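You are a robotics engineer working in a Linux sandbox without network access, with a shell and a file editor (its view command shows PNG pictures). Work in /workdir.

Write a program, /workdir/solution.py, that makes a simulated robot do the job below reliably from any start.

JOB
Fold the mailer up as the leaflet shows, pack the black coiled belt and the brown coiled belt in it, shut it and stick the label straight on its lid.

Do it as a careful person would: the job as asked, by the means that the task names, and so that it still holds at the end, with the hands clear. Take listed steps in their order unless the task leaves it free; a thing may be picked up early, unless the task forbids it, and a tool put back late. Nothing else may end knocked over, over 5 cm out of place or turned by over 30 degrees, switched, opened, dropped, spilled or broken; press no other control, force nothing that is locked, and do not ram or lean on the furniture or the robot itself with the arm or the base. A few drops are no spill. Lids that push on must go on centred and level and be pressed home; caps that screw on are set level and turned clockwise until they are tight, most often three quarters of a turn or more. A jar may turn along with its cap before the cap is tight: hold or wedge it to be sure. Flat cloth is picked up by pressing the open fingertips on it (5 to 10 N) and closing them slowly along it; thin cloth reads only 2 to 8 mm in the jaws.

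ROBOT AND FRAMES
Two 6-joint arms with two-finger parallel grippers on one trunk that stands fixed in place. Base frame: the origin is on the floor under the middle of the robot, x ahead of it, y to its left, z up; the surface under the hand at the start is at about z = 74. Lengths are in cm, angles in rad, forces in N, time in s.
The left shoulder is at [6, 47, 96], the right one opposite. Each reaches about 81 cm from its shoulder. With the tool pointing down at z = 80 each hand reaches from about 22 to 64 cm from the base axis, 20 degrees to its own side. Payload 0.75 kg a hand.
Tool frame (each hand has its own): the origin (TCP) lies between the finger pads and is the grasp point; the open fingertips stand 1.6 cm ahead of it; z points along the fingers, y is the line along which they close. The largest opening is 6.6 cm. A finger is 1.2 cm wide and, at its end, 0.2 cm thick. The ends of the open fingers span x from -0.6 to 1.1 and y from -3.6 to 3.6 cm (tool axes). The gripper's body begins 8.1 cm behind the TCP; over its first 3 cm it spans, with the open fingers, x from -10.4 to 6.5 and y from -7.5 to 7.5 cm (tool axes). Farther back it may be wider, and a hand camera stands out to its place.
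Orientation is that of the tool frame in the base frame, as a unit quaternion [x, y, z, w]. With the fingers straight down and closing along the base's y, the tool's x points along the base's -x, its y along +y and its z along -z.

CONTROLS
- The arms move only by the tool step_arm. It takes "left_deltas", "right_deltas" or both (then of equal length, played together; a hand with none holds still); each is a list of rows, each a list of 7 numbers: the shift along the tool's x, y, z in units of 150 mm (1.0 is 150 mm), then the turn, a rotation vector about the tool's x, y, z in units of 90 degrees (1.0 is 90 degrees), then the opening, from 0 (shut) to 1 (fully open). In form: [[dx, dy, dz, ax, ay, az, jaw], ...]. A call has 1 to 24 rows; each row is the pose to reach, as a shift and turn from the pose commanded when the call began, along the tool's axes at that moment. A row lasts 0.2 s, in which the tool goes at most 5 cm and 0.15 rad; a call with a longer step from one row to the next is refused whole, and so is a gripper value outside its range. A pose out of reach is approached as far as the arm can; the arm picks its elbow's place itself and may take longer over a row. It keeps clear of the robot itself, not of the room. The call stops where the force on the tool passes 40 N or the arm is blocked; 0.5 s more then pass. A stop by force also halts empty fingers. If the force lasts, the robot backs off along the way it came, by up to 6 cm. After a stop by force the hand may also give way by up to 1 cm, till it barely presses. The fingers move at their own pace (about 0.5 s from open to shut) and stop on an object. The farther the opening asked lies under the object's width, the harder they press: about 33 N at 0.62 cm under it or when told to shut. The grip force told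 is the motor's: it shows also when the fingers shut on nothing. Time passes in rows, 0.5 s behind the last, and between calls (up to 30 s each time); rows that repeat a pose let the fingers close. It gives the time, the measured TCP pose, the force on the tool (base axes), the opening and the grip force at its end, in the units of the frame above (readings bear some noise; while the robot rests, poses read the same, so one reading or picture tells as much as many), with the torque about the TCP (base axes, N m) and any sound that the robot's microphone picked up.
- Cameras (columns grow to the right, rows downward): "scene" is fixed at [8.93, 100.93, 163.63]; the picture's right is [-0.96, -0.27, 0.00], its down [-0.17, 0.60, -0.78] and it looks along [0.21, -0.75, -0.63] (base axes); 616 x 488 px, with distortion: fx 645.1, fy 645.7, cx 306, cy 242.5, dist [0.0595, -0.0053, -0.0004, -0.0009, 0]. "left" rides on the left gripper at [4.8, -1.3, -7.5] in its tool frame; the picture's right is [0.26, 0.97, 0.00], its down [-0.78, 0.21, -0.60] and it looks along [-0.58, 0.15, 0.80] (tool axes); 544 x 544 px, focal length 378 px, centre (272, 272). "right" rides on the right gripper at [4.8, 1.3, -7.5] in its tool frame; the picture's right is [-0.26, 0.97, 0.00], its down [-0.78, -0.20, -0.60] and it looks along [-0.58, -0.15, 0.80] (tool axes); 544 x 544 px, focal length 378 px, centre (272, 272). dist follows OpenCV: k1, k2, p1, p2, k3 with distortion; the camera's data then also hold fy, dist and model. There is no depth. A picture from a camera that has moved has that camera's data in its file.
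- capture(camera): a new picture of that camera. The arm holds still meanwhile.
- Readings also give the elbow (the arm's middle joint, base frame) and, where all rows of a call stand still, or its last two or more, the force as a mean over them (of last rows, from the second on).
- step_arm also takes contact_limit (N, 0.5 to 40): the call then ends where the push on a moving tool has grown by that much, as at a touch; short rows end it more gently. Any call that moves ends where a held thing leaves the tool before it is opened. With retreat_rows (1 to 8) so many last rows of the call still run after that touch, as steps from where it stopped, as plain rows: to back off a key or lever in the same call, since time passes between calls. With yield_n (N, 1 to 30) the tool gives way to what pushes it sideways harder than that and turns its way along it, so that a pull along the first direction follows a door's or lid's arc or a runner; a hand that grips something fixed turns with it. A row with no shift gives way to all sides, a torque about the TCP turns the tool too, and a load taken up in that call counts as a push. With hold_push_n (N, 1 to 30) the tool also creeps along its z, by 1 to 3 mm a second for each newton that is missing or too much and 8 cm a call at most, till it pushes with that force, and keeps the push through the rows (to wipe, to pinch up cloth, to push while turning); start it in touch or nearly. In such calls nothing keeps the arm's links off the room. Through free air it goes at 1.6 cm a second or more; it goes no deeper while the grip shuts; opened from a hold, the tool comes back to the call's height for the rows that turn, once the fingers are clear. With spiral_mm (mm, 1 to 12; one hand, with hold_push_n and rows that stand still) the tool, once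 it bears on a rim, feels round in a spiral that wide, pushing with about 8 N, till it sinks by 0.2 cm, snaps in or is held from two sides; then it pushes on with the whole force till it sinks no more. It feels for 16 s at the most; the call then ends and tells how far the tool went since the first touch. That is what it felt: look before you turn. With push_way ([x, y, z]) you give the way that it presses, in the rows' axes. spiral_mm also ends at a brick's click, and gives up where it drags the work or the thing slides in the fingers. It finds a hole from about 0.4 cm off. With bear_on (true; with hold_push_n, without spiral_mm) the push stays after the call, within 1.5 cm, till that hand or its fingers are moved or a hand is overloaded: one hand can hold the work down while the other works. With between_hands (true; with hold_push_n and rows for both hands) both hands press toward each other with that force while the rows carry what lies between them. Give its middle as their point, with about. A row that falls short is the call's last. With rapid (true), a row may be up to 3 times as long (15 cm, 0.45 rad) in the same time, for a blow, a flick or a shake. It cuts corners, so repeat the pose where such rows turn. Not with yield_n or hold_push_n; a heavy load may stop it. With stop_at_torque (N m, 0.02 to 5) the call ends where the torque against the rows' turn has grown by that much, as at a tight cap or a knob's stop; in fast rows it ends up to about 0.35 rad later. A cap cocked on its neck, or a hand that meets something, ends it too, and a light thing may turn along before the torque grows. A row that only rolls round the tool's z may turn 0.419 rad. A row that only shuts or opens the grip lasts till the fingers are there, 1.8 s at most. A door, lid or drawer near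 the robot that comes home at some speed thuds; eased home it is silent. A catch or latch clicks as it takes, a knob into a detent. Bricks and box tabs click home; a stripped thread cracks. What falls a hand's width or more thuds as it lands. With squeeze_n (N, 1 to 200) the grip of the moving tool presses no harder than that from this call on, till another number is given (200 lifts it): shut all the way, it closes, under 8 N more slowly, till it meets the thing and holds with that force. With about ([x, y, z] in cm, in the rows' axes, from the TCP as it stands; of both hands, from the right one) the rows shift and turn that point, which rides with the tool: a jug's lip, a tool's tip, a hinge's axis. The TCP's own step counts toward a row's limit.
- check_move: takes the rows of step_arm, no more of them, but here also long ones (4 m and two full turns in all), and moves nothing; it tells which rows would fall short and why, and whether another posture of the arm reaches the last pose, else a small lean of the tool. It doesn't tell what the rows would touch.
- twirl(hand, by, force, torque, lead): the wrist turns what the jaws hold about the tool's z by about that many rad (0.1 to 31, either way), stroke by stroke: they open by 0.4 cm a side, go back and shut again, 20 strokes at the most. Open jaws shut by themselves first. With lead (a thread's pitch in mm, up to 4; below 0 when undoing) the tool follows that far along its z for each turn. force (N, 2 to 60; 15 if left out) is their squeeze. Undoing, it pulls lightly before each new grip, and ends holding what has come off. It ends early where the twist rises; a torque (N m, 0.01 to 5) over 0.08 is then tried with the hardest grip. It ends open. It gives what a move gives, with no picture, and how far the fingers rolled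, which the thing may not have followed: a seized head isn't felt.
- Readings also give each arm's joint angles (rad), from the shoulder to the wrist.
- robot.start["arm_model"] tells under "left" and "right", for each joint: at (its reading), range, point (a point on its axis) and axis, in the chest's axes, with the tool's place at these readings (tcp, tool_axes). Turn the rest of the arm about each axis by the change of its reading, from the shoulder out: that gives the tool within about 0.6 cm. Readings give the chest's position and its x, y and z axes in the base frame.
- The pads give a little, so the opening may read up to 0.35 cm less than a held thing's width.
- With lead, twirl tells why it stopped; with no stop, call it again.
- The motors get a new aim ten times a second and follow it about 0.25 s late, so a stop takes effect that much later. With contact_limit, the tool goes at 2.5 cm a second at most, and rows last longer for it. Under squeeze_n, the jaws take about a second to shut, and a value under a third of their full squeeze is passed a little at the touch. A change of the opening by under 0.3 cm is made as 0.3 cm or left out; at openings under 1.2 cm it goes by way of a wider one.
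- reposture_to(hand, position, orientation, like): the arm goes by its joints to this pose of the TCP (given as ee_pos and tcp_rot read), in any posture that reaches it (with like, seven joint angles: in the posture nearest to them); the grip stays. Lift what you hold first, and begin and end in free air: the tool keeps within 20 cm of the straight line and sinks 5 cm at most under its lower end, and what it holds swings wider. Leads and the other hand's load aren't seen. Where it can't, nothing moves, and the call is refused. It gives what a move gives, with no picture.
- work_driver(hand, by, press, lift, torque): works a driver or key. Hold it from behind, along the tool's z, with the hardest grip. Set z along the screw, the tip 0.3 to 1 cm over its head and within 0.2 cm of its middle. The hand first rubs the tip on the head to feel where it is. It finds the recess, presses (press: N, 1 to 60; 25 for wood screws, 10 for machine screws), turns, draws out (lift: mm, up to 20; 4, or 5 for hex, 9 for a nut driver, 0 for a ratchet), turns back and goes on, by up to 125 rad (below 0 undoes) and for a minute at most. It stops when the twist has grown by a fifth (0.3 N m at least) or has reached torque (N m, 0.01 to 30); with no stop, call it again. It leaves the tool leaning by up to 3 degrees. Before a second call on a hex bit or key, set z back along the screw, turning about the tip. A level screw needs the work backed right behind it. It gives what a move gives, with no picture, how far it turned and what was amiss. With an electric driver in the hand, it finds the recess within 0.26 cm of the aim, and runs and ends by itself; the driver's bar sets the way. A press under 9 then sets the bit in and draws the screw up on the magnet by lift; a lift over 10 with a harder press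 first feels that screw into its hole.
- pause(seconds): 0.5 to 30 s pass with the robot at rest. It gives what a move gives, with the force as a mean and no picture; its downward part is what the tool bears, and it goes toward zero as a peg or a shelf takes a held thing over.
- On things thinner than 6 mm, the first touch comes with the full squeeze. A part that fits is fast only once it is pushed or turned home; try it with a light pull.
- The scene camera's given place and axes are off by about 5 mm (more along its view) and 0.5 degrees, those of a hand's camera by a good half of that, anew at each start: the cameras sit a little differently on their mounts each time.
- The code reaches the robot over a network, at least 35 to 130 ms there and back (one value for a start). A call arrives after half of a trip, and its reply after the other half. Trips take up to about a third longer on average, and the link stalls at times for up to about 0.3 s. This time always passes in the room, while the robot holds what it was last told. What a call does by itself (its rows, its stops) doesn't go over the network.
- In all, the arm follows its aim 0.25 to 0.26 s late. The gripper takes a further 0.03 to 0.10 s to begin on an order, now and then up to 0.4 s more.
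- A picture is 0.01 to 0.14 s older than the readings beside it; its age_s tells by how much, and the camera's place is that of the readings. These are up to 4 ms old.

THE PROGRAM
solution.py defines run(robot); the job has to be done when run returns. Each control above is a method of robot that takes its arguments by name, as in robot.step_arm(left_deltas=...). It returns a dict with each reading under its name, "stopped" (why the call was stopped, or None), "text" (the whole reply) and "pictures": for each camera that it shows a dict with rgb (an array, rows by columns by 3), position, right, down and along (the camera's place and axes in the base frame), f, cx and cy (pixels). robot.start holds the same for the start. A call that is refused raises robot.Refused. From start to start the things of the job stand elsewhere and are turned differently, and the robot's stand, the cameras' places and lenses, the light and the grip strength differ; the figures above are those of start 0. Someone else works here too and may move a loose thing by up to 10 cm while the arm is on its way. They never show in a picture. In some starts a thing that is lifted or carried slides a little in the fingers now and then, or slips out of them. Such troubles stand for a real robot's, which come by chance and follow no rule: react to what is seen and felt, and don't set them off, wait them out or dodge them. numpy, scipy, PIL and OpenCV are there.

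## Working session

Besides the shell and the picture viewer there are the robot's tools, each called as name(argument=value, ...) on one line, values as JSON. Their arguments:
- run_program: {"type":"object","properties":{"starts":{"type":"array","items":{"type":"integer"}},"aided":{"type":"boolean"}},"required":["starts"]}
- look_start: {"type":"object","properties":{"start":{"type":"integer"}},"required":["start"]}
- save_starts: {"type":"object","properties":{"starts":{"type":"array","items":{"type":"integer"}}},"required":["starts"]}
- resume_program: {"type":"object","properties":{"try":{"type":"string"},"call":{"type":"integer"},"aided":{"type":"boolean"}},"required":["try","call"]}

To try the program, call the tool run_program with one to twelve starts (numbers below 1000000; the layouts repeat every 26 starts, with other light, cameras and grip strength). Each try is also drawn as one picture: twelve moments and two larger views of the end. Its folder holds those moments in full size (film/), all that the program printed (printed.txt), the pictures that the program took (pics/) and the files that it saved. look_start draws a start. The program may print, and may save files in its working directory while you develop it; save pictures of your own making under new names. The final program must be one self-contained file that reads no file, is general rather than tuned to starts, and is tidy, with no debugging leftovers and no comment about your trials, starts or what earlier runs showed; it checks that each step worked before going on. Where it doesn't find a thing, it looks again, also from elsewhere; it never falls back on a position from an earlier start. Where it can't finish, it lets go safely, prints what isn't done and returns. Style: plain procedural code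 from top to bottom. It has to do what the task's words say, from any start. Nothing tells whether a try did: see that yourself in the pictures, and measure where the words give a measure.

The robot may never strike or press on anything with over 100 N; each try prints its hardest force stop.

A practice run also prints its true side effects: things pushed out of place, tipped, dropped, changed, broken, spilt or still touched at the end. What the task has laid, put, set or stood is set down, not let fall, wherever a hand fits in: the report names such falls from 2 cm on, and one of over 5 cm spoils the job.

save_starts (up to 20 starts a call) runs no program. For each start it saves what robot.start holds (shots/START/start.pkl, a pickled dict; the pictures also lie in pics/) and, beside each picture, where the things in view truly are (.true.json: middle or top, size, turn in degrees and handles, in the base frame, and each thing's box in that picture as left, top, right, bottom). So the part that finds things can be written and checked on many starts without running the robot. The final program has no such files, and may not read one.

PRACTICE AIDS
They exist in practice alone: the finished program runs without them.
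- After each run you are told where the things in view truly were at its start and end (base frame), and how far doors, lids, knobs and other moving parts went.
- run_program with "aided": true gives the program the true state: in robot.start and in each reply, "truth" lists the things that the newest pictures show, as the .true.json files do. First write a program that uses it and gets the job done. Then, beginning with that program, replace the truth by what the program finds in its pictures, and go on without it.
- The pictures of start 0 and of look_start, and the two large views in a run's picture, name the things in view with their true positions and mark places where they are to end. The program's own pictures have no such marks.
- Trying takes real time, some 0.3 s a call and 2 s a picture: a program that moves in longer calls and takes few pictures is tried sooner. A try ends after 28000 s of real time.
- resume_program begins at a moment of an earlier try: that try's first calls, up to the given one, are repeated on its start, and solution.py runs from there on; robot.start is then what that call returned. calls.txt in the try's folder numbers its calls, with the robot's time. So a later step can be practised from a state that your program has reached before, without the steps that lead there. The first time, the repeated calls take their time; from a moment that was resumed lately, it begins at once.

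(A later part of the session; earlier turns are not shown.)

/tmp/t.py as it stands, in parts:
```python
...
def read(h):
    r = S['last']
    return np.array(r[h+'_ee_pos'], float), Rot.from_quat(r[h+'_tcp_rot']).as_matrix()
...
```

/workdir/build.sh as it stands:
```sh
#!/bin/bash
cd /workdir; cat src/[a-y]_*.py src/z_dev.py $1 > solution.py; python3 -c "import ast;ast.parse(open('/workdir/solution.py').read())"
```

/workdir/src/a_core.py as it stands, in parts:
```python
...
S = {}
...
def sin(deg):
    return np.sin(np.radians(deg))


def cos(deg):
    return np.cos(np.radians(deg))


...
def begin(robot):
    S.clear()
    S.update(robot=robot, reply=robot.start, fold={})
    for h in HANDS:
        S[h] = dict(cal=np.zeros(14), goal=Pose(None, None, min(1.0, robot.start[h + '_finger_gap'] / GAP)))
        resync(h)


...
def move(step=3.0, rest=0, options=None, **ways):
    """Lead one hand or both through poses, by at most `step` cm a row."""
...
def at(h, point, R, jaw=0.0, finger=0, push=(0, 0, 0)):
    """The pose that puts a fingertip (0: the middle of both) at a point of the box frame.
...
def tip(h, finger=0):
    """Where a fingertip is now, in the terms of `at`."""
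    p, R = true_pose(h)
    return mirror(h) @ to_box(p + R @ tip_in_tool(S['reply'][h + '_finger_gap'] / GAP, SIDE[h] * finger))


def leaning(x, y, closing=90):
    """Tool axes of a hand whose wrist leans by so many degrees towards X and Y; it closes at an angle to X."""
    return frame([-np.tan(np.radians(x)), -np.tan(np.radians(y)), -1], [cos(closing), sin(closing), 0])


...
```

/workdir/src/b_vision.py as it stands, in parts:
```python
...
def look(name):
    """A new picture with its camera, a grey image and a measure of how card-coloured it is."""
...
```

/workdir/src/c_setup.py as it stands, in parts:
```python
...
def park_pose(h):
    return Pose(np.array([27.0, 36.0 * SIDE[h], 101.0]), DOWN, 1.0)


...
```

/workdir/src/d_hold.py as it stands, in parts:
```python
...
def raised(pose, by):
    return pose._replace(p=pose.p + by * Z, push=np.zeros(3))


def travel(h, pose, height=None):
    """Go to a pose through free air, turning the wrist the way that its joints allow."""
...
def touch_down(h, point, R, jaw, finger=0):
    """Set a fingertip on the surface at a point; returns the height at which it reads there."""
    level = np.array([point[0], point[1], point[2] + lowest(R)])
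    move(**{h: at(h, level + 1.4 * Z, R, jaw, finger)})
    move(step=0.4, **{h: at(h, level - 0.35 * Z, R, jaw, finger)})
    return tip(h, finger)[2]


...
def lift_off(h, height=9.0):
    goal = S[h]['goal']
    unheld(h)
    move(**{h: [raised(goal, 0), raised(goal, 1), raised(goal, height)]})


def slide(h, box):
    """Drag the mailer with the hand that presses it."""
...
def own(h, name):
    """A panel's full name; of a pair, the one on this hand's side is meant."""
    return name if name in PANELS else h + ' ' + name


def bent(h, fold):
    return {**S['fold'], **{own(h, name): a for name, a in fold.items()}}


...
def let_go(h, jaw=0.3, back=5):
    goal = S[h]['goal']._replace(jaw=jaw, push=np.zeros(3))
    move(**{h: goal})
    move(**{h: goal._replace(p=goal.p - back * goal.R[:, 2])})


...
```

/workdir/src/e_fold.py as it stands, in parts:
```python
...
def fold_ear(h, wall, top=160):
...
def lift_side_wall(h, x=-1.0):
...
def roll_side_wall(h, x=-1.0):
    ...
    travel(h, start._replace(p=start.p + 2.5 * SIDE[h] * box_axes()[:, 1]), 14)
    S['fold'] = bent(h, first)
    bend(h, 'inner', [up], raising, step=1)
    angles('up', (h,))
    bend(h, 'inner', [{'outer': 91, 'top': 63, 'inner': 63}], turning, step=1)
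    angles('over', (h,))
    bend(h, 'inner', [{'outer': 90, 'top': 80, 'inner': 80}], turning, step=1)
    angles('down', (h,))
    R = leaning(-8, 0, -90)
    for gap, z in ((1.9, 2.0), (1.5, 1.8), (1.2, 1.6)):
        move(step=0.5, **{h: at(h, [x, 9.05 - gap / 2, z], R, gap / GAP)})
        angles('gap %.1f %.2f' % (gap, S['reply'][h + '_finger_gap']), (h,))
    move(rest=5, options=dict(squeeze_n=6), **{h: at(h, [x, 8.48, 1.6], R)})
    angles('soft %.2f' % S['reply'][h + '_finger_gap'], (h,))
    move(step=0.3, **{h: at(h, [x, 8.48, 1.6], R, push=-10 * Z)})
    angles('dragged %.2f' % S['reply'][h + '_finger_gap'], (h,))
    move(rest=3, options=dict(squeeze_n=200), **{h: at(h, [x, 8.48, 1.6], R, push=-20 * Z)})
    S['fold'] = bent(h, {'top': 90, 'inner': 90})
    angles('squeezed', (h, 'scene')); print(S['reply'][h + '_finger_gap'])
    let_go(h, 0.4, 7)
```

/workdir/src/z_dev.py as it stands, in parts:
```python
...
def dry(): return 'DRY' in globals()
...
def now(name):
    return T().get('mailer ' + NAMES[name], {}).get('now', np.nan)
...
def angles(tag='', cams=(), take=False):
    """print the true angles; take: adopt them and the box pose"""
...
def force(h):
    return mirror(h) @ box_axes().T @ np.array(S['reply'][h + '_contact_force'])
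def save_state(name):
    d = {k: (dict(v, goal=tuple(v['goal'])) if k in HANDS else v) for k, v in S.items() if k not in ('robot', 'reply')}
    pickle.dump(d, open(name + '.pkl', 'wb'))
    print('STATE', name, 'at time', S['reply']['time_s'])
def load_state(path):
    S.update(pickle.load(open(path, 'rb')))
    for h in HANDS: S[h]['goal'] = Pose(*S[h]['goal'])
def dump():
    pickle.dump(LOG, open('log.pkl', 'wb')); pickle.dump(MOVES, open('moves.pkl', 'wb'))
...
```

View /workdir/tmp/s.png

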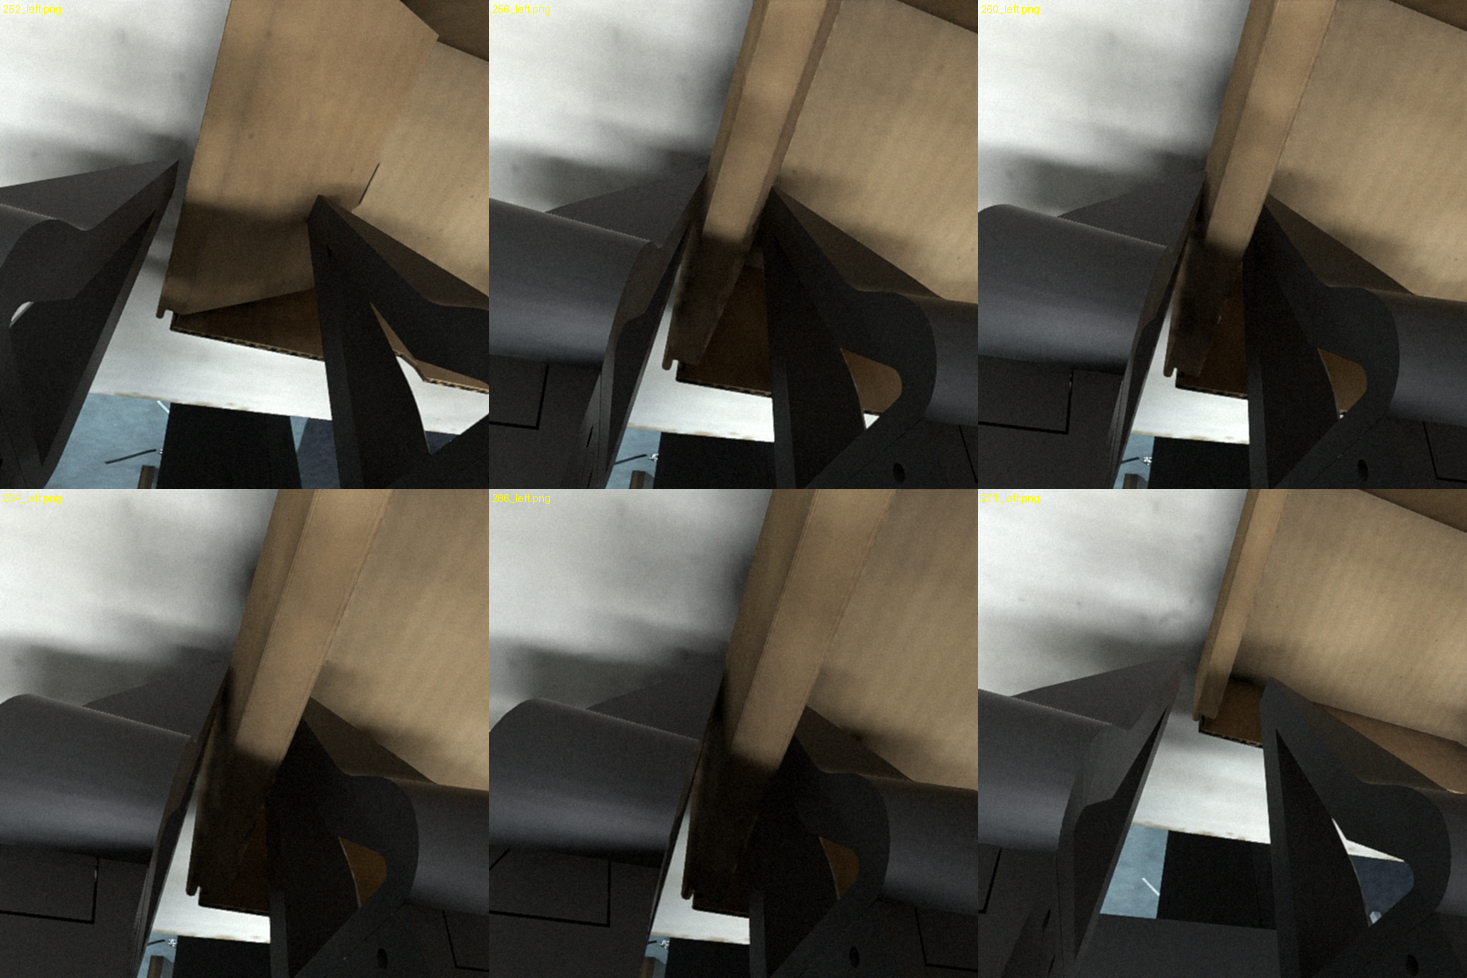

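```bash
cd /workdir && python3 - <<'EOF'
s=open('src/e_fold.py').read()
i=s.index("    R = leaning(-8, 0, -90)\n    for gap")
s=s[:i]+'''    R = leaning(-8, 0, -90)
    move(step=0.5, rest=2, **{h: at(h, [x, 8.48, 2.2], R)})
    foot(h, 'squeezed')
    move(rest=4, options=dict(squeeze_n=9), **{h: at(h, [x, 8.48, 2.2], R)})
    foot(h, 'eased')
    for f, z in ((8, 2.1), (15, 2.0), (22, 1.8), (26, 1.4)):
        move(step=0.3, **{h: at(h, [x, 8.48, z], R, push=-f * Z)})
        foot(h, 'dragged %d' % f)
    move(rest=3, options=dict(squeeze_n=200), **{h: at(h, [x, 8.48, tip(h)[2]], R)})
    S['fold'] = bent(h, {'top': 90, 'inner': 90})
    foot(h, 'squeezed')
    let_go(h, 0.4, 7)
    foot(h, 'free')
'''
open('src/e_fold.py','w').write(s)
s=open('src/z_dev.py').read()
s+='''def foot(h, tag):
    if dry() or not S.get('truth'): return
    look(h); o, t, n = [now(h + ' ' + k) for k in ('outer', 'top', 'inner')]
    a = np.radians([o, o + t, o + t + n]); y = 8.82 + np.cumsum([5.91, 0.67, 6.0] * np.cos(a)); z = 0.14 + np.cumsum([5.91, 0.67, 6.0] * np.sin(a))
    print(tag, 't=%.0f' % S['reply']['time_s'], o, t, n, 'foot %.2f %.2f' % (y[2], z[2]), 'gap', S['reply'][h + '_finger_gap'], S['reply'][h + '_grasp_force'], 'tip', tip(h), 'F', force(h))
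'''
open('src/z_dev.py','w').write(s)
EOF
cat > dev/e14.py <<'EOF'
def run(robot):
    begin(robot)
    load_state('/workdir/runs/052_start20/s4.pkl'); h='left'
    S['tag']='roll'; roll_side_wall(h); angles('side',('scene','left'),take=True); save_state('s1')
    dump()
EOF
./build.sh dev/e14.py && python3 dev/dry.py runs/052_start20/s4.pkl
```

```text
  !! BOX roll left left outer 0.5 tool point [-0.88 -1.79 -1.44] tcp [-1.54  7.41  4.86] {'front': 86, 'back': 82, 'lid': 1, 'lfe': 88, 'lbe': 86, 'rfe': -10, 'rbe': -1, 'rw': 0, 'ro': 0, 'rt': 0, 'lw': 2, 'lo': 90, 'lt': 72, 'li': 72}
  !! BOX roll left front 0.3 tool point [-2.8   3.92 -6.6 ] tcp [-1.54  8.48 -0.18]
dry: calls 14 pics 0 time 26
```

resume_program(try="052_start20", call=197, aided=true)

```text
start 20: the program ran to its end; ended at 423 s after 27 calls; force stops 0; side effects: pk box is still touched; picture: runs/055_start20/film.png
truly, at the start (base frame, cm): mailer middle [33.8, 1.6, 74.1], turned -84.0 degrees; coiled belt middle [61.7, 25.5, 74.9], turned -159.0 degrees; mailer inside top [34.2, 1.7, 74.3], turned -84.0 degrees; coiled belt middle [31.9, 36.9, 74.9], turned 130.0 degrees; label middle [37.5, -29.2, 81.5], turned -101.0 degrees; mailer left inner wall middle [32.0, 19.8, 74.1], turned to -0.0 degrees (shut 90.0, open 0.0); mailer left wall top middle [32.3, 16.6, 74.1], turned to -0.0 degrees (shut 90.0, open 0.0); mailer left back ear middle [40.7, 13.1, 74.1], turned to 0.0 degrees (shut 90.0, open 0.0); mailer left outer wall middle [32.6, 13.4, 74.1], turned to -0.0 degrees (shut 90.0, open 0.0); coiled belt middle [48.4, 30.8, 74.9], turned -130.0 degrees; mailer left lid wing middle [48.8, 13.0, 74.1], turned to 0.0 degrees (shut 90.0, open 0.0); mailer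 right front ear middle [26.9, -9.9, 74.1], turned to -0.0 degrees (shut 90.0, open 0.0); mailer left front ear middle [24.8, 11.5, 74.1], turned to -0.0 degrees (shut 90.0, open 0.0); mailer right outer wall middle [35.0, -10.1, 74.1], turned to -0.0 degrees (shut 90.0, open 0.0); mailer right wall top middle [35.3, -13.4, 74.1], turned to -0.0 degrees (shut 90.0, open 0.0); mailer front wall middle [25.8, 0.8, 74.1], turned to 0.0 degrees (shut 90.0, open 0.0)
truly, at the end (base frame, cm): mailer middle [40.6, 0.3, 74.1], turned -95.0 degrees; coiled belt middle [61.7, 25.5, 74.9], turned -159.0 degrees; mailer inside top [41.0, 0.2, 74.3], turned -95.0 degrees; coiled belt middle [31.9, 36.9, 74.9], turned 130.0 degrees; label middle [37.5, -29.2, 81.5], turned -101.0 degrees; mailer right outer wall middle [39.6, -11.5, 74.2], turned to 0.2 degrees (shut 90.0, open 0.0); mailer left wall top middle [41.3, 8.8, 80.1], turned to 79.6 degrees (shut 90.0, open 0.0); mailer right front ear middle [34.1, -9.9, 76.9], turned to -10.2 degrees (shut 90.0, open 0.0); mailer left front ear middle [38.3, 9.0, 77.0], turned to 89.4 degrees (shut 90.0, open 0.0); mailer left inner wall middle [41.2, 8.4, 77.3], turned to 99.6 degrees (shut 90.0, open 0.0); mailer left outer wall middle [41.3, 9.1, 77.1], turned to 89.6 degrees (shut 90.0, open 0.0); mailer right back ear middle [45.0, -10.9, 77.0], turned to -1.1 degrees (shut 90.0, open 0.0); mailer right wall top middle [39.4, -14.8, 74.2], turned to -0.1 degrees (shut 90.0, open 0.0); mailer left back ear middle [44.3, 8.5, 77.0], turned to 89.4 degrees (shut 90.0, open 0.0); mailer left lid wing middle [46.7, 9.6, 85.1], turned to 1.5 degrees (shut 90.0, open 0.0); mailer front wall middle [35.4, 0.7, 77.1], turned to 88.2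 degrees (shut 90.0, open 0.0)
truly, parts that move: mailer left inner wall turns from 90 (shut) to 0 (open) degrees: -0 at the start, -0 to 111.7 on the way, 99.6 at the end; mailer left wall top turns from 90 (shut) to 0 (open) degrees: -0 at the start, -0 to 86.9 on the way, 79.6 at the end; mailer left back ear turns from 90 (shut) to 0 (open) degrees: 0 at the start, 0 to 94.1 on the way, 89.4 at the end; mailer left outer wall turns from 90 (shut) to 0 (open) degrees: -0 at the start, -0 to 90.9 on the way, 89.6 at the end; mailer left lid wing turns from 90 (shut) to 0 (open) degrees: 0 at the start, 0 to 1.5 on the way, 1.5 at the end; mailer right front ear turns from 90 (shut) to 0 (open) degrees: -0 at the start, -10.2 to -0 on the way, -10.2 at the end; mailer left front ear turns from 90 (shut) to 0 (open) degrees: -0 at the start, -0 to 95.7 on the way, 89.4 at the end; mailer right outer wall turns from 90 (shut) to 0 (open) degrees: -0 at the start, -0 to 0.2 on the way, 0.2 at the end
up t=404 (0.2 -0.2 0.1 y-1 t0) front=84 lfe=96 lbe=94 lw=2 lo=91 lt=24 li=24 rfe=-10 rbe=-1
over t=406 (0.2 -0.2 0.1 y-1 t0) front=84 lfe=89 lbe=94 lw=2 lo=90 lt=85 li=37 rfe=-10 rbe=-1
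down t=408 (0.2 -0.2 0.1 y-1 t0) front=84 lfe=89 lbe=89 lo=89 lt=87 li=70 rfe=-10 rbe=-1
squeezed t=410 90.0 68.3 111.7 foot 8.20 0.30 gap 0.82 33.5 tip [-0.75  8.33  2.93] F [ 4.09 -5.05  2.9 ]
eased t=412 90.0 68.3 111.7 foot 8.20 0.30 gap 0.87 11.8 tip [-0.76  8.34  2.94] F [ 4.   -5.15 -0.7 ]
dragged 8 t=414 89.7 78.3 102.0 foot 8.20 0.19 gap 0.89 10.7 tip [-0.79  8.38  2.49] F [ 0.35 -1.19 12.1 ]
dragged 15 t=416 89.6 79.4 100.9 foot 8.19 0.18 gap 0.91 7.9 tip [-1.04  8.38  1.74] F [ 4.55 -6.53 10.1 ]
dragged 22 t=417 89.6 80.2 100.2 foot 8.20 0.17 gap 0.93 8.6 tip [-1.38  8.4   0.88] F [ 3.26 -6.88 10.  ]
  ** roll t=418 heard : click
dragged 26 t=418 89.6 81.0 99.4 foot 8.20 0.16 gap 0.93 8.9 tip [-1.45  8.41  0.54] F [ 4.49 -7.54 16.1 ]
squeezed t=420 89.8 80.7 99.7 foot 8.20 0.16 gap 0.84 33.6 tip [-1.41  8.35  0.52] F [-4.03  3.25 -4.9 ]
free t=423 89.6 79.6 99.6 foot 8.08 0.18 gap 2.62 0.2 tip [-1.76  8.47  7.5 ] F [ 1.44 -0.95 -3.2 ]
side t=423 (0.3 -0.2 0.1 y-2 t0) front=88 lfe=89 lbe=89 lw=2 lo=90 lt=80 li=100 rfe=-10 rbe=-1
STATE s1 at time 422.8
```

```bash
cd /workdir && grep -n "422\.[0-9]" runs/055_start20/calls.txt | tail -3; tail -3 runs/055_start20/calls.txt | cut -c1-200; cat > dev/e14.py <<'EOF'
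def run(robot):
    begin(robot)
    load_state('/workdir/runs/055_start20/s1.pkl'); h='left'
    S['tag']='press'
    R=leaning(-8,8,0); S['moving']=('left top','left inner','left outer')
    move(**{h:raised(S[h]['goal'],2)})
    travel(h,at(h,[0,8.3,9],R))
    z=touch_down(h,[0,8.3,6.3],R,0.0); print(z)
    for f in (8,16,26):
        move(**{h:at(h,[0,8.3,z-0.1],R,push=-f*Z)}); foot(h,'f%d'%f); angles('',('scene',))
    lift_off(h,4); foot(h,'after'); angles('after',(h,'scene'),take=True); save_state('s1')
    dump()
EOF
./build.sh dev/e14.py && python3 dev/dry.py runs/055_start20/s1.pkl
```

```text
221:221 422.8 s step_arm
222 423.0 s capture
223 423.1 s capture
224 423.3 s capture
dry: calls 8 pics 0 time 12
```

resume_program(try="055_start20", call=224, aided=true)

```text
start 20: the program ran to its end; ended at 438 s after 17 calls; force stops 0; side effects: pk box is still touched; picture: runs/056_start20/film.png
truly, at the start (base frame, cm): mailer middle [33.8, 1.6, 74.1], turned -84.0 degrees; coiled belt middle [61.7, 25.5, 74.9], turned -159.0 degrees; mailer inside top [34.2, 1.7, 74.3], turned -84.0 degrees; coiled belt middle [31.9, 36.9, 74.9], turned 130.0 degrees; label middle [37.5, -29.2, 81.5], turned -101.0 degrees; mailer left inner wall middle [32.0, 19.8, 74.1], turned to -0.0 degrees (shut 90.0, open 0.0); mailer left wall top middle [32.3, 16.6, 74.1], turned to -0.0 degrees (shut 90.0, open 0.0); mailer left back ear middle [40.7, 13.1, 74.1], turned to 0.0 degrees (shut 90.0, open 0.0); mailer left outer wall middle [32.6, 13.4, 74.1], turned to -0.0 degrees (shut 90.0, open 0.0); coiled belt middle [48.4, 30.8, 74.9], turned -130.0 degrees; mailer left lid wing middle [48.8, 13.0, 74.1], turned to 0.0 degrees (shut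 90.0, open 0.0); mailer right front ear middle [26.9, -9.9, 74.1], turned to -0.0 degrees (shut 90.0, open 0.0); mailer left front ear middle [24.8, 11.5, 74.1], turned to -0.0 degrees (shut 90.0, open 0.0); mailer right outer wall middle [35.0, -10.1, 74.1], turned to -0.0 degrees (shut 90.0, open 0.0); mailer right wall top middle [35.3, -13.4, 74.1], turned to -0.0 degrees (shut 90.0, open 0.0); mailer front wall middle [25.8, 0.8, 74.1], turned to 0.0 degrees (shut 90.0, open 0.0)
truly, at the end (base frame, cm): mailer middle [40.6, 0.3, 74.1], turned -95.0 degrees; coiled belt middle [61.7, 25.5, 74.9], turned -159.0 degrees; mailer inside top [41.0, 0.2, 74.3], turned -95.0 degrees; coiled belt middle [31.9, 36.9, 74.9], turned 130.0 degrees; label middle [37.5, -29.2, 81.5], turned -101.0 degrees; mailer right outer wall middle [39.6, -11.5, 74.2], turned to 0.2 degrees (shut 90.0, open 0.0); mailer right front ear middle [34.1, -9.9, 76.9], turned to -10.2 degrees (shut 90.0, open 0.0); mailer left lid wing middle [46.9, 9.6, 85.1], turned to 1.4 degrees (shut 90.0, open 0.0); mailer left wall top middle [41.3, 8.8, 80.1], turned to 82.8 degrees (shut 90.0, open 0.0); mailer right back ear middle [45.0, -10.9, 77.0], turned to -1.1 degrees (shut 90.0, open 0.0); mailer right wall top middle [39.4, -14.8, 74.2], turned to -0.1 degrees (shut 90.0, open 0.0); mailer left inner wall middle [41.2, 8.4, 77.3], turned to 96.4 degrees (shut 90.0, open 0.0); mailer left outer wall middle [41.3, 9.1, 77.1], turned to 89.5 degrees (shut 90.0, open 0.0); mailer front wall middle [35.4, 0.7, 77.1], turned to 88.5 degrees (shut 90.0, open 0.0); mailer left back ear middle [44.2, 8.5, 77.0], turned to 89.4 degrees (shut 90.0, open 0.0); mailer left front ear middle [38.3,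 9.0, 77.0], turned to 89.4 degrees (shut 90.0, open 0.0)
truly, parts that move: mailer left inner wall turns from 90 (shut) to 0 (open) degrees: -0 at the start, -0 to 111.7 on the way, 96.4 at the end; mailer left wall top turns from 90 (shut) to 0 (open) degrees: -0 at the start, -0 to 86.9 on the way, 82.8 at the end; mailer left back ear turns from 90 (shut) to 0 (open) degrees: 0 at the start, 0 to 94.1 on the way, 89.4 at the end; mailer left outer wall turns from 90 (shut) to 0 (open) degrees: -0 at the start, -0 to 90.9 on the way, 89.5 at the end; mailer left lid wing turns from 90 (shut) to 0 (open) degrees: 0 at the start, 0 to 1.5 on the way, 1.4 at the end; mailer right front ear turns from 90 (shut) to 0 (open) degrees: -0 at the start, -10.2 to -0 on the way, -10.2 at the end; mailer left front ear turns from 90 (shut) to 0 (open) degrees: -0 at the start, -0 to 95.7 on the way, 89.4 at the end; mailer right outer wall turns from 90 (shut) to 0 (open) degrees: -0 at the start, -0 to 0.2 on the way, 0.2 at the end
6.372510706234891
f8 t=432 89.5 81.4 97.8 foot 8.07 0.16 gap 0.0 25.8 tip [0.06 8.45 6.36] F [-0.57  0.75  9.2 ]
 t=432 (0.0 0.0 0.1 y0 t0) front=88 lfe=89 lbe=89 lw=1 lo=90 lt=81 li=98 rfe=-10 rbe=-1
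f16 t=434 89.5 82.5 96.8 foot 8.08 0.14 gap 0.0 25.9 tip [0.07 8.46 6.35] F [ 4.72 -4.49 17.3 ]
 t=434 (0.0 0.0 0.1 y0 t0) front=88 lfe=89 lbe=89 lw=1 lo=90 lt=82 li=97 rfe=-10 rbe=-1
f26 t=435 89.5 82.8 96.4 foot 8.07 0.14 gap 0.0 25.2 tip [0.08 8.48 6.35] F [ 2.04 -2.53 27.9 ]
 t=435 (0.0 0.0 0.1 y0 t0) front=88 lfe=89 lbe=89 lw=1 lo=90 lt=83 li=96 rfe=-10 rbe=-1
after t=437 89.5 82.8 96.4 foot 8.07 0.14 gap 0.0 25.9 tip [ 0.1   8.49 10.31] F [ 0.47  0.34 -4.6 ]
after t=437 (0.0 0.0 0.1 y0 t0) front=88 lfe=89 lbe=89 lw=1 lo=90 lt=83 li=96 rfe=-10 rbe=-1
STATE s1 at time 437.2
```

```bash
cd /workdir && cat dev/top.py; python3 - <<'EOF'
import json,glob,numpy as np
for n in range(26):
    th={}
    for f in glob.glob('/workdir/shots/%d/pics/*.true.json'%n):
        d=json.load(open(f)); d=d if isinstance(d,list) else d['things']
        for t in d:
            if 'centre' in t and t['name'] in ('mailer','coiled belt','label'): th[(t['name'],round(t['centre'][0]),round(t['centre'][1]))]=t
    print(n,' | '.join('%s %.0f %.0f %s'%(k[0][:1],*t['centre'][:2],'' if k[0][0]=='c' else '%.0f'%((t['yaw']+90+180)%360-180)) for k,t in sorted(th.items(),reverse=True)))
EOF
```

```text
import pickle,sys,json,glob,numpy as np,cv2
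exec(open('/workdir/src/a_core.py').read()); exec(open('/workdir/src/b_vision.py').read())
def mk(pic,name):
    return dict(name=name,rgb=pic['rgb'],f=np.array([pic['f'],pic.get('fy',pic['f'])]),centre=np.array([pic['cx'],pic['cy']])-0.5,dist=pic.get('dist'),place=np.array(pic['position']),axes=np.column_stack([pic['right'],pic['down'],pic['along']]))
def truth(k):
    out=[]
    for f in glob.glob(f'/workdir/shots/{k}/pics/*.true.json'):
        for t in json.load(open(f))['things']:
            if not any(o['name']==t['name'] and o.get('centre')==t.get('centre') for o in out): out.append(t)
    return out
if __name__=='__main__':
  sc=2.6; xs=np.arange(95,5,-1/sc); ys=np.arange(62,-50,-1/sc)
  P=np.stack([*np.meshgrid(xs,ys,indexing='ij'),np.full((len(xs),len(ys)),74.0)],-1)
  px=lambda p:(int((62-p[1])*sc),int((95-p[0])*sc))
  ims=[]
  for k in range(26):
    st=pickle.load(open(f'/workdir/shots/{k}/start.pkl','rb')); v=mk(st['pictures']['scene'],'scene')
    uv=project(v,P).astype(np.float32); im=cv2.remap(v['rgb'],uv[...,0],uv[...,1],cv2.INTER_LINEAR)
    for t in truth(k):
        if t['name']=='mailer':
            o=placed(np.c_[OUTLINE,0*OUTLINE[:,0]],[*t['centre'][:2],np.radians(t['yaw']+90)]); cv2.polylines(im,[np.array([px(p) for p in o])],True,(255,255,0),1)
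        if t['name']=='coiled belt': cv2.circle(im,px(t['centre']),7,(0,255,0),1)
        if t['name']=='label':
            a=np.radians(t['yaw']+90); o=placed(np.array([[-1.7,-6,0],[10.2,-6,0],[10.2,6,0],[-1.7,6,0]]),[*t['centre'][:2],a]); cv2.polylines(im,[np.array([px(p) for p in o])],True,(0,255,255),1)
    cv2.line(im,px((17,62)),px((17,-50)),(255,0,0),1); cv2.drawMarker(im,px((40,0)),(255,0,255),markerSize=6); cv2.drawMarker(im,px((66,0)),(255,0,255),markerSize=6)
    cv2.putText(im,str(k),(3,14),0,0.5,(255,255,255),1); ims.append(im)
  while len(ims)%5: ims.append(0*ims[0])
  W=np.vstack([np.hstack(ims[i:i+5]) for i in range(0,len(ims),5)]); cv2.imwrite('/workdir/tmp/s.png',W[...,::-1]); print(W.shape)
0 m 29 5 -20 | l 38 -31 -11 | c 59 11  | c 27 33 
1 m 37 -5 -34 | l 44 -32 -38 | c 55 25  | c 43 31  | c 30 37 
2 m 25 2 -2 | l 32 -28 23 | c 50 24  | c 41 22 
3 m 34 -0 -32 | l 34 -30 19 | c 58 30  | c 43 36  | c 35 23 
4 m 28 8 -17 | l 41 -32 37 | c 52 30  | c 52 21 
5 m 35 -3 17 | l 54 -35 -5 | c 68 34  | c 48 22 
6 m 38 -1 7 | l 61 -34 -31 | c 50 21  | c 36 33 
7 m 34 12 -11 | l 56 -20 8 | c 43 46  | c 29 36  | c 28 57 
8 m 30 -3 -37 | l 52 -28 -10 | c 54 16  | c 33 37 
9 m 36 6 -4 | l 32 -29 -7 | c 61 15  | c 58 30  | c 43 31 
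10 m 35 0 -28 | l 57 -33 17 | c 59 23  | c 31 27 
11 m 34 -5 15 | l 52 -31 -22 | c 55 25  | c 43 31  | c 30 42 
12 m 23 -0 4 | l 45 -28 10 | c 59 30  | c 29 35 
13 m 36 11 -18 | l 58 -28 -16 | c 63 28  | c 48 36  | c 28 34 
14 m 32 8 -25 | l 52 -16 22 | c 53 19  | c 52 46 
15 m 30 9 19 | l 38 -24 29 | c 57 23  | c 28 47 
16 m 33 -4 4 | l 45 -31 -33 | c 43 31  | c 38 42  | c 29 34 
17 m 37 8 -29 | l 33 -29 14 | c 60 23  | c 53 40  | c 43 41 
18 m 34 2 -27 | l 54 -32 10 | c 44 49  | c 43 36  | c 32 30 
19 m 36 20 -17 | l 49 -22 -36 | c 64 38  | c 64 28  | c 48 41 
20 m 34 2 6 | l 38 -29 -11 | c 62 26  | c 48 31  | c 32 37 
21 m 25 6 -25 | l 41 -19 -23 | c 48 24  | c 38 41  | c 30 32 
22 m 36 6 31 | l 30 -33 0 | c 56 34  | c 27 32 
23 m 33 8 1 | l 50 -27 17 | c 64 22  | c 47 26 
24 m 32 8 18 | l 37 -29 1 | c 43 41  | c 34 46  | c 30 36 
25 m 38 -2 -57 | l 34 -32 -44 | c 63 -21  | c 59 16 
```

```bash
cd /workdir && python3 dev/top.py
```

```text
(1410, 1460, 3)
```

View /workdir/tmp/s.png

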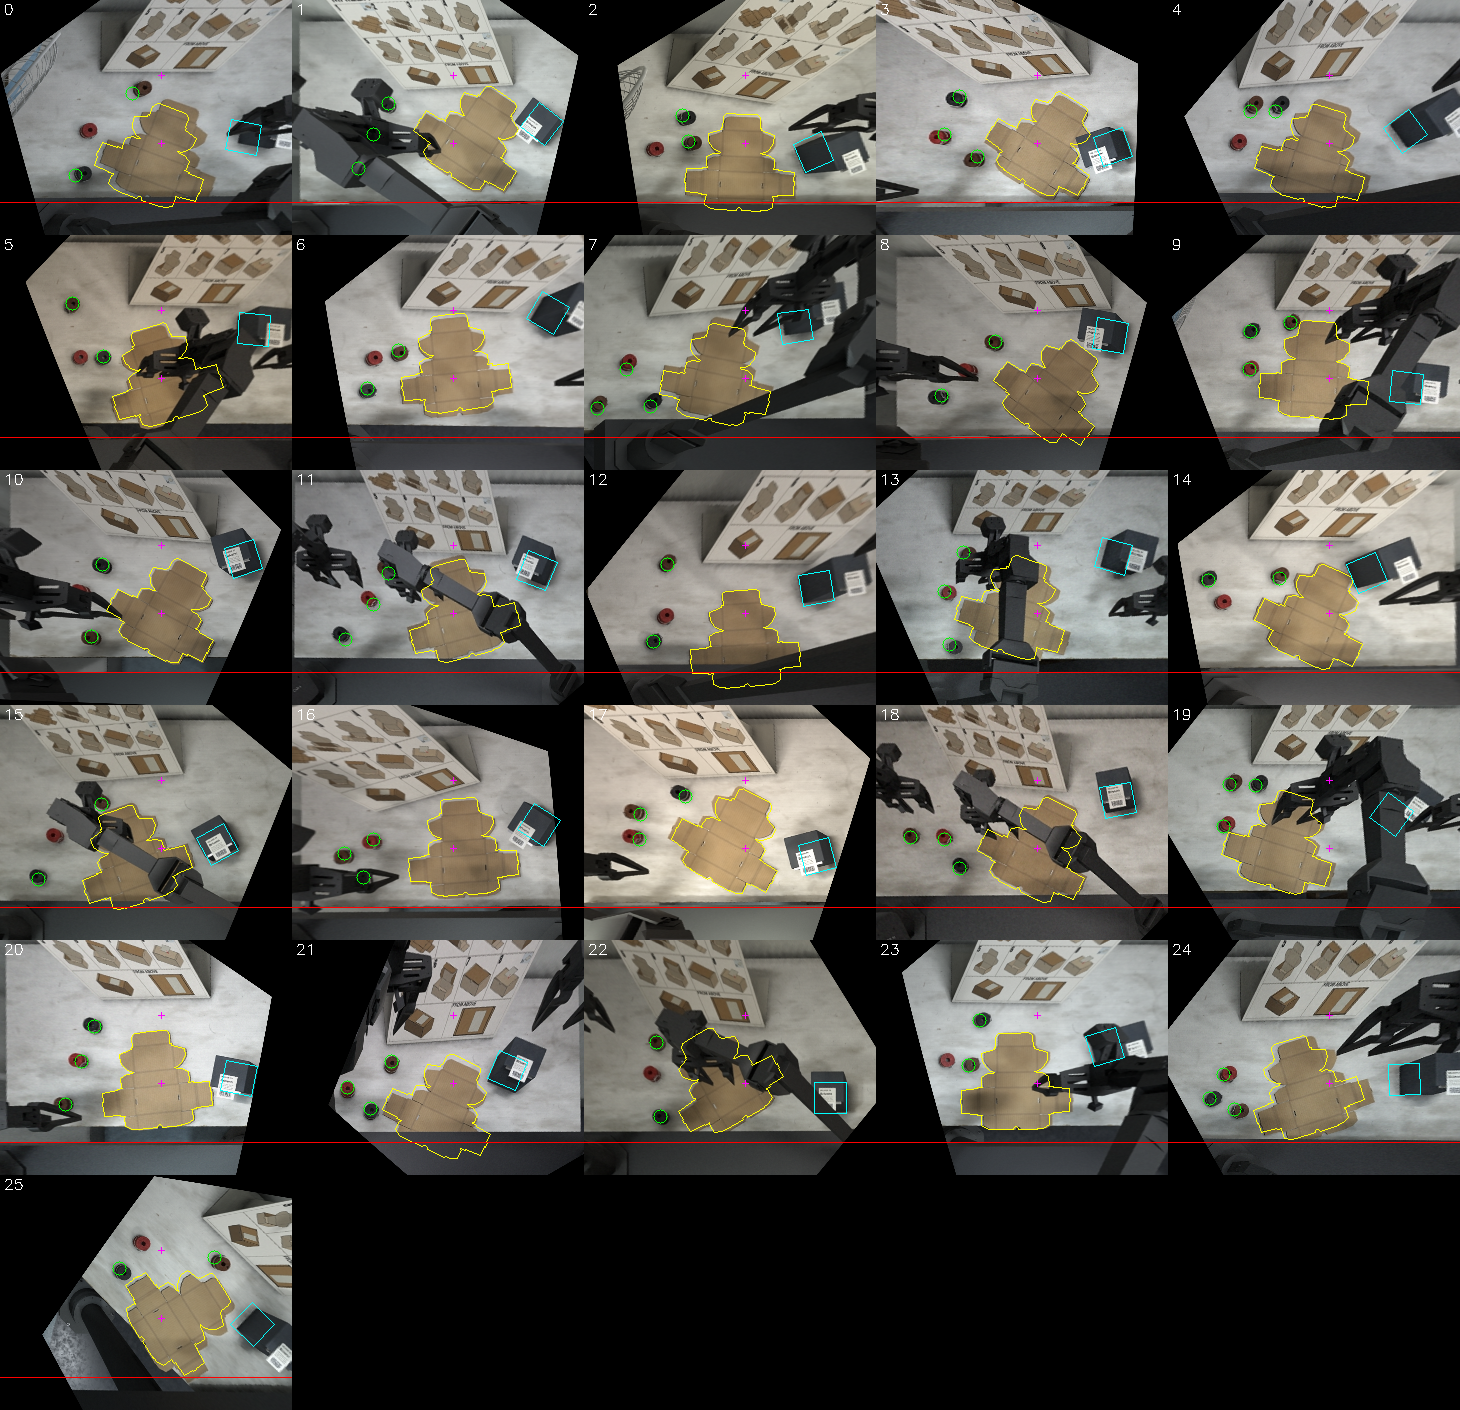

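```bash
cd /workdir && python3 - <<'EOF'
s=open('src/e_fold.py').read()
i=s.index("    R = leaning(-8, 0, -90)\n    move(step=0.5, rest=2")
s=s[:i]+'''    R = leaning(-8, 0, -90)
    move(step=0.5, rest=2, **{h: at(h, [x, 8.48, 3.0], R)})
    foot(h, 'squeezed')
    move(rest=4, options=dict(squeeze_n=14), **{h: at(h, [x, 8.48, 3.0], R)})
    foot(h, 'eased')
    move(step=0.25, **{h: [at(h, [x, 8.48, 2.8], R, push=-16 * Z), at(h, [x, 8.48, 1.2], R, push=-16 * Z)]})
    foot(h, 'dragged')
    move(options=dict(squeeze_n=200), **{h: at(h, [x, 8.48, 1.2], R, 0.4)})
    S['fold'] = bent(h, {'top': 90, 'inner': 90})
    let_go(h, 0.4, 7)
    foot(h, 'free')


def grip_side_wall(h):
    R, point = leaning(-30, 0, 90), np.array([-0.8, 8.48, 3.3])
    S['moving'] = tuple(own(h, n) for n in ('outer', 'top', 'inner', 'front ear', 'back ear'))
    travel(h, at(h, point - 6 * R[:, 2], R, 0.5))
    move(step=1.2, rest=1, **{h: [at(h, point, R, 0.5), at(h, point, R), at(h, point, R, push=-6 * Z)]})
    S['moving'] = ()
'''
open('src/e_fold.py','w').write(s)
EOF
cat > dev/e14.py <<'EOF'
def run(robot):
    begin(robot)
    load_state('/workdir/runs/056_start20/s1.pkl'); h='right'
    S['tag']='grip'
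    lift_off('right',8); travel('right',park_pose('right'))
    grip_side_wall('left')
    slide('left',np.array([40,12,0.0])); angles('slid',('scene',),take=True)
    for w in ('back','front'):
        S['tag']=w+' ear'; fold_ear(h,w)
    angles('ears',('scene',h),take=True); save_state('s3')
    S['tag']='lift'; lift_side_wall(h); 
    S['tag']='slide';slide('left',np.array([39,5,0.0])); angles('slid',('scene',),take=True); save_state('s4')
    S['tag']='roll'; roll_side_wall(h); angles('side',('scene',h),take=True); save_state('s5')
    dump()
EOF
./build.sh dev/e14.py && python3 dev/dry.py runs/056_start20/s1.pkl; tail -2 runs/056_start20/calls.txt
```

```text
  !! BOX grip left left inner 0.1 tool point [ 0.68  1.17 -1.44] tcp [-1.16  7.    4.88]
  !! BOX back ear right right back ear 0.5 tool point [-0.44  1.37 -1.95] tcp [  7.23 -12.7    2.33]
  !! BOX back ear left left top 0.1 tool point [ 0.16  0.   -1.44] tcp [-1.61  8.86  4.88] {'front': 88, 'back': 82, 'lid': 1, 'lfe': 89, 'lbe': 89, 'rfe': -10, 'rbe': -6, 'rw': 0, 'ro': 0, 'rt': 0, 'lw': 1, 'lo': 90, 'lt': 83, 'li': 96}
  !! BOX front ear right right front ear 0.2 tool point [-1.4  -1.17 -1.44] tcp [ -7.49 -12.36   2.54]
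  !! BOX front ear left left top 0.1 tool point [ 0.16  0.   -1.44] tcp [-1.61  8.86  4.88] {'front': 88, 'back': 82, 'lid': 1, 'lfe': 89, 'lbe': 89, 'rfe': -14, 'rbe': 88, 'rw': 0, 'ro': 0, 'rt': 0, 'lw': 1, 'lo': 90, 'lt': 83, 'li': 96}
  !! OBST lift right feeder 0.6 tool point [  2.6  -7.6 -10.3] tcp [39.42 -9.75 78.16]
  !! BOX lift left left top 0.1 tool point [ 0.16  0.   -1.44] tcp [-1.61  8.86  4.88] {'front': 88, 'back': 82, 'lid': 1, 'lfe': 89, 'lbe': 89, 'rfe': 88, 'rbe': 88, 'rw': 0, 'ro': 7, 'rt': 2, 'ri': 42, 'lw': 1, 'lo': 90, 'lt': 83, 'li': 96}
  !! BOX slide left left top 0.1 tool point [ 0.16  0.   -1.44] tcp [-1.61  8.86  4.88]
  !! BOX roll left left top 0.1 tool point [ 2.03 -0.53 -2.45] tcp [-1.57  9.05  4.88] {'front': 88, 'back': 82, 'lid': 1, 'lfe': 89, 'lbe': 89, 'rfe': 88, 'rbe': 88, 'rw': 0, 'ro': 46, 'rt': 8, 'ri': 11, 'lw': 1, 'lo': 90, 'lt': 83, 'li': 96}
  !! HANDS roll right 0.9 at tool point [-1.73 -7.6  -7.4 ]
  !! BOX roll right right outer 0.5 tool point [-0.88  1.79 -1.44] tcp [-1.54 -7.41  4.86] {'front': 88, 'back': 82, 'lid': 1, 'lfe': 89, 'lbe': 89, 'rfe': 88, 'rbe': 88, 'rw': 0, 'ro': 90, 'rt': 72, 'ri': 72, 'lw': 1, 'lo': 90, 'lt': 83, 'li': 96}
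dry: calls 46 pics 0 time 120
240 437.5 s capture
241 437.6 s capture
```

```bash
cd /workdir && sed -i 's/leaning(-30, 0, 90), np.array(\[-0.8, 8.48, 3.3\])/leaning(-38, 0, 90), np.array([-0.3, 8.48, 3.6])/' src/e_fold.py && sed -i 's/\[40,12,0.0\]/[40,13,0.0]/' dev/e14.py && ./build.sh dev/e14.py && python3 dev/dry.py runs/056_start20/s1.pkl | grep -v "left left" | cut -c1-150
```

```text
  !! BOX grip left front 0.5 tool point [ 2.34  0.   -3.47] tcp [-1.07  8.48  5.09]
  !! BOX back ear right right back ear 0.5 tool point [-0.44  1.37 -1.95] tcp [  7.23 -12.7    2.33]
  !! BOX front ear right right front ear 0.2 tool point [-1.4  -1.17 -1.44] tcp [ -7.49 -12.36   2.54]
  !! HANDS roll right 0.9 at tool point [-2.6 -7.6 -7.4]
  !! BOX roll right right outer 0.5 tool point [-0.88  1.79 -1.44] tcp [-1.54 -7.41  4.86] {'front': 88, 'back': 82, 'lid': 1, 'lfe': 89, 'lbe': 89, '
dry: calls 46 pics 0 time 122
```

```bash
cd /workdir && sed -i 's/leaning(-38, 0, 90), np.array(\[-0.3, 8.48, 3.6\])/leaning(-42, 0, 90), np.array([0.3, 8.48, 3.9])/' src/e_fold.py && ./build.sh dev/e14.py && python3 dev/dry.py runs/056_start20/s1.pkl | grep -v "left left" | cut -c1-150
```

```text
  !! BOX back ear right right back ear 0.5 tool point [-0.44  1.37 -1.95] tcp [  7.23 -12.7    2.33]
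  !! BOX front ear right right front ear 0.2 tool point [-1.4  -1.17 -1.44] tcp [ -7.49 -12.36   2.54]
  !! HANDS roll right 0.9 at tool point [-2.6 -7.6 -7.4]
  !! BOX roll right right outer 0.5 tool point [-0.88  1.79 -1.44] tcp [-1.54 -7.41  4.86] {'front': 88, 'back': 82, 'lid': 1, 'lfe': 89, 'lbe': 89, '
dry: calls 46 pics 0 time 122
```

resume_program(try="056_start20", call=241, aided=true)

```text
start 20: the program ran to its end; ended at 567 s after 67 calls; force stops 0; side effects: pk box left side is still touched; pk box left inner is still touched; picture: runs/057_start20/film.png
truly, at the start (base frame, cm): mailer middle [33.8, 1.6, 74.1], turned -84.0 degrees; coiled belt middle [61.7, 25.5, 74.9], turned -159.0 degrees; mailer inside top [34.2, 1.7, 74.3], turned -84.0 degrees; coiled belt middle [31.9, 36.9, 74.9], turned 130.0 degrees; label middle [37.5, -29.2, 81.5], turned -101.0 degrees; mailer left inner wall middle [32.0, 19.8, 74.1], turned to -0.0 degrees (shut 90.0, open 0.0); mailer left wall top middle [32.3, 16.6, 74.1], turned to -0.0 degrees (shut 90.0, open 0.0); mailer left back ear middle [40.7, 13.1, 74.1], turned to 0.0 degrees (shut 90.0, open 0.0); mailer left outer wall middle [32.6, 13.4, 74.1], turned to -0.0 degrees (shut 90.0, open 0.0); coiled belt middle [48.4, 30.8, 74.9], turned -130.0 degrees; mailer left lid wing middle [48.8, 13.0, 74.1], turned to 0.0 degrees (shut 90.0, open 0.0); mailer right front ear middle [26.9, -9.9, 74.1], turned to -0.0 degrees (shut 90.0, open 0.0); mailer left front ear middle [24.8, 11.5, 74.1], turned to -0.0 degrees (shut 90.0, open 0.0); mailer right outer wall middle [35.0, -10.1, 74.1], turned to -0.0 degrees (shut 90.0, open 0.0); mailer right wall top middle [35.3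, -13.4, 74.1], turned to -0.0 degrees (shut 90.0, open 0.0); mailer front wall middle [25.8, 0.8, 74.1], turned to 0.0 degrees (shut 90.0, open 0.0)
truly, at the end (base frame, cm): mailer middle [39.5, 5.4, 74.1], turned -89.0 degrees; coiled belt middle [61.7, 25.5, 74.9], turned -159.0 degrees; mailer inside top [39.9, 5.4, 74.3], turned -89.0 degrees; label middle [37.5, -29.2, 81.5], turned -101.0 degrees; mailer left wall top middle [39.4, 13.9, 80.1], turned to 82.1 degrees (shut 90.0, open 0.0); mailer left inner wall middle [39.4, 13.6, 77.3], turned to 98.4 degrees (shut 90.0, open 0.0); mailer left outer wall middle [39.4, 14.2, 77.1], turned to 90.2 degrees (shut 90.0, open 0.0); mailer left front ear middle [36.6, 13.9, 76.9], turned to 89.7 degrees (shut 90.0, open 0.0); mailer right front ear middle [36.8, -3.4, 76.9], turned to 81.9 degrees (shut 90.0, open 0.0); mailer right lid wing middle [45.1, -4.4, 85.1], turned to 0.1 degrees (shut 90.0, open 0.0); mailer left lid wing middle [44.8, 15.3, 85.1], turned to 1.4 degrees (shut 90.0, open 0.0); mailer right back ear middle [42.6, -3.1, 77.0], turned to 87.3 degrees (shut 90.0, open 0.0); mailer front wall middle [34.4, 5.3, 77.1], turned to 91.2 degrees (shut 90.0, open 0.0); mailer back wall middle [44.7, 5.5, 77.1], turned to 88.8 degrees (shut 90.0, open 0.0); mailer right outer wall middle [39.7, -6.4, 74.2], turned to 0.0 degrees (shut 90.0, open 0.0); mailer lid middle [45.0, 5.5, 85.0], turned to -1.3 degrees (shut 90.0, open 0.0)
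truly, parts that move: mailer left inner wall turns from 90 (shut) to 0 (open) degrees: -0 at the start, -0 to 99.6 on the way, 98.4 at the end; mailer left wall top turns from 90 (shut) to 0 (open) degrees: -0 at the start, -0 to 83 on the way, 82.1 at the end; mailer left back ear turns from 90 (shut) to 0 (open) degrees: 0 at the start, 0 to 89.9 on the way, 89.9 at the end; mailer left outer wall turns from 90 (shut) to 0 (open) degrees: -0 at the start, -0 to 90.4 on the way, 90.2 at the end; mailer left lid wing turns from 90 (shut) to 0 (open) degrees: 0 at the start, 0 to 1.5 on the way, 1.4 at the end; mailer right front ear turns from 90 (shut) to 0 (open) degrees: -0 at the start, -10.2 to 138.4 on the way, 81.9 at the end; mailer left front ear turns from 90 (shut) to 0 (open) degrees: -0 at the start, -0 to 90 on the way, 89.7 at the end; mailer right outer wall turns from 90 (shut) to 0 (open) degrees: -0 at the start, -0 to 2.4 on the way, 0 at the end
slid t=457 (-0.1 0.0 0.2 y0 t0) front=88 back=88 lid=-1 lfe=89 lbe=89 lw=1 lo=90 lt=83 li=98 rfe=-10
ear top t=466 (0.1 0.3 0.2 y0 t0) front=88 back=89 lfe=89 lbe=89 lw=1 lo=90 lt=83 li=97 rfe=-10 rbe=148
ear top t=486 (0.2 0.6 0.1 y1 t0) front=89 back=89 lfe=89 lbe=89 lw=1 lo=90 lt=83 li=98 rfe=138 rbe=88
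ears t=498 (0.2 0.6 0.1 y1 t0) front=89 lfe=89 lbe=89 lw=1 lo=90 lt=83 li=98 rfe=82 rbe=88
STATE s3 at time 498.0
   pry in -0.27 angle 41.2 r 0.1
scooped t=522 (0.2 0.4 0.1 y1 t0) front=89 back=89 lfe=90 lbe=90 lw=1 lo=90 lt=82 li=99 rfe=82 rt=2 ri=3
lifted t=526 (0.2 0.4 0.1 y1 t0) front=89 lid=-1 lfe=90 lbe=90 lw=1 lo=90 lt=82 li=99 rfe=82 rbe=87
eased t=537 (0.1 0.3 0.1 y1 t0) front=89 back=89 lid=-1 lfe=90 lbe=90 lw=1 lo=90 lt=82 li=99 ri=3
slid t=541 (0.1 0.4 0.1 y0 t0) front=89 back=89 lfe=90 lbe=90 lw=1 lo=90 lt=82 li=98 rfe=82 rbe=87
STATE s4 at time 541.1
up t=553 (0.1 -0.2 0.1 y0 t0) front=89 back=89 lfe=90 lbe=90 lw=1 lo=90 lt=82 li=98 rfe=82 rbe=87
over t=555 (0.1 -0.2 0.1 y0 t0) front=89 back=89 lfe=90 lw=1 lo=90 lt=82 li=98 rfe=85 rbe=87
down t=557 (0.1 -0.2 0.1 y0 t0) front=89 lfe=90 lw=1 lo=90 lt=82 li=98 rfe=84 rbe=87 rt=2
squeezed t=559 0.0 1.6 nan foot nan nan gap 0.17 33.0 tip [-0.99  8.69  2.75] F [  7.25 -10.5   -0.4 ]
eased t=560 0.0 1.6 nan foot nan nan gap 0.23 14.2 tip [-0.98  8.71  2.78] F [ 5.82 -8.32 -5.3 ]
dragged t=563 0.0 1.6 3.1 foot 21.38 0.65 gap 0.29 12.8 tip [-1.1   8.9   0.73] F [-1.11  0.78 15.4 ]
free t=567 0.0 nan nan foot nan nan gap 2.68 0.2 tip [-1.91  8.33  8.18] F [ 0.7   0.11 -3.5 ]
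side t=567 (-0.0 -0.4 0.1 y0 t0) front=91 back=89 lid=-1 lfe=90 lw=1 lo=90 lt=82 li=98 rfe=82 rbe=87
STATE s5 at time 566.7
```

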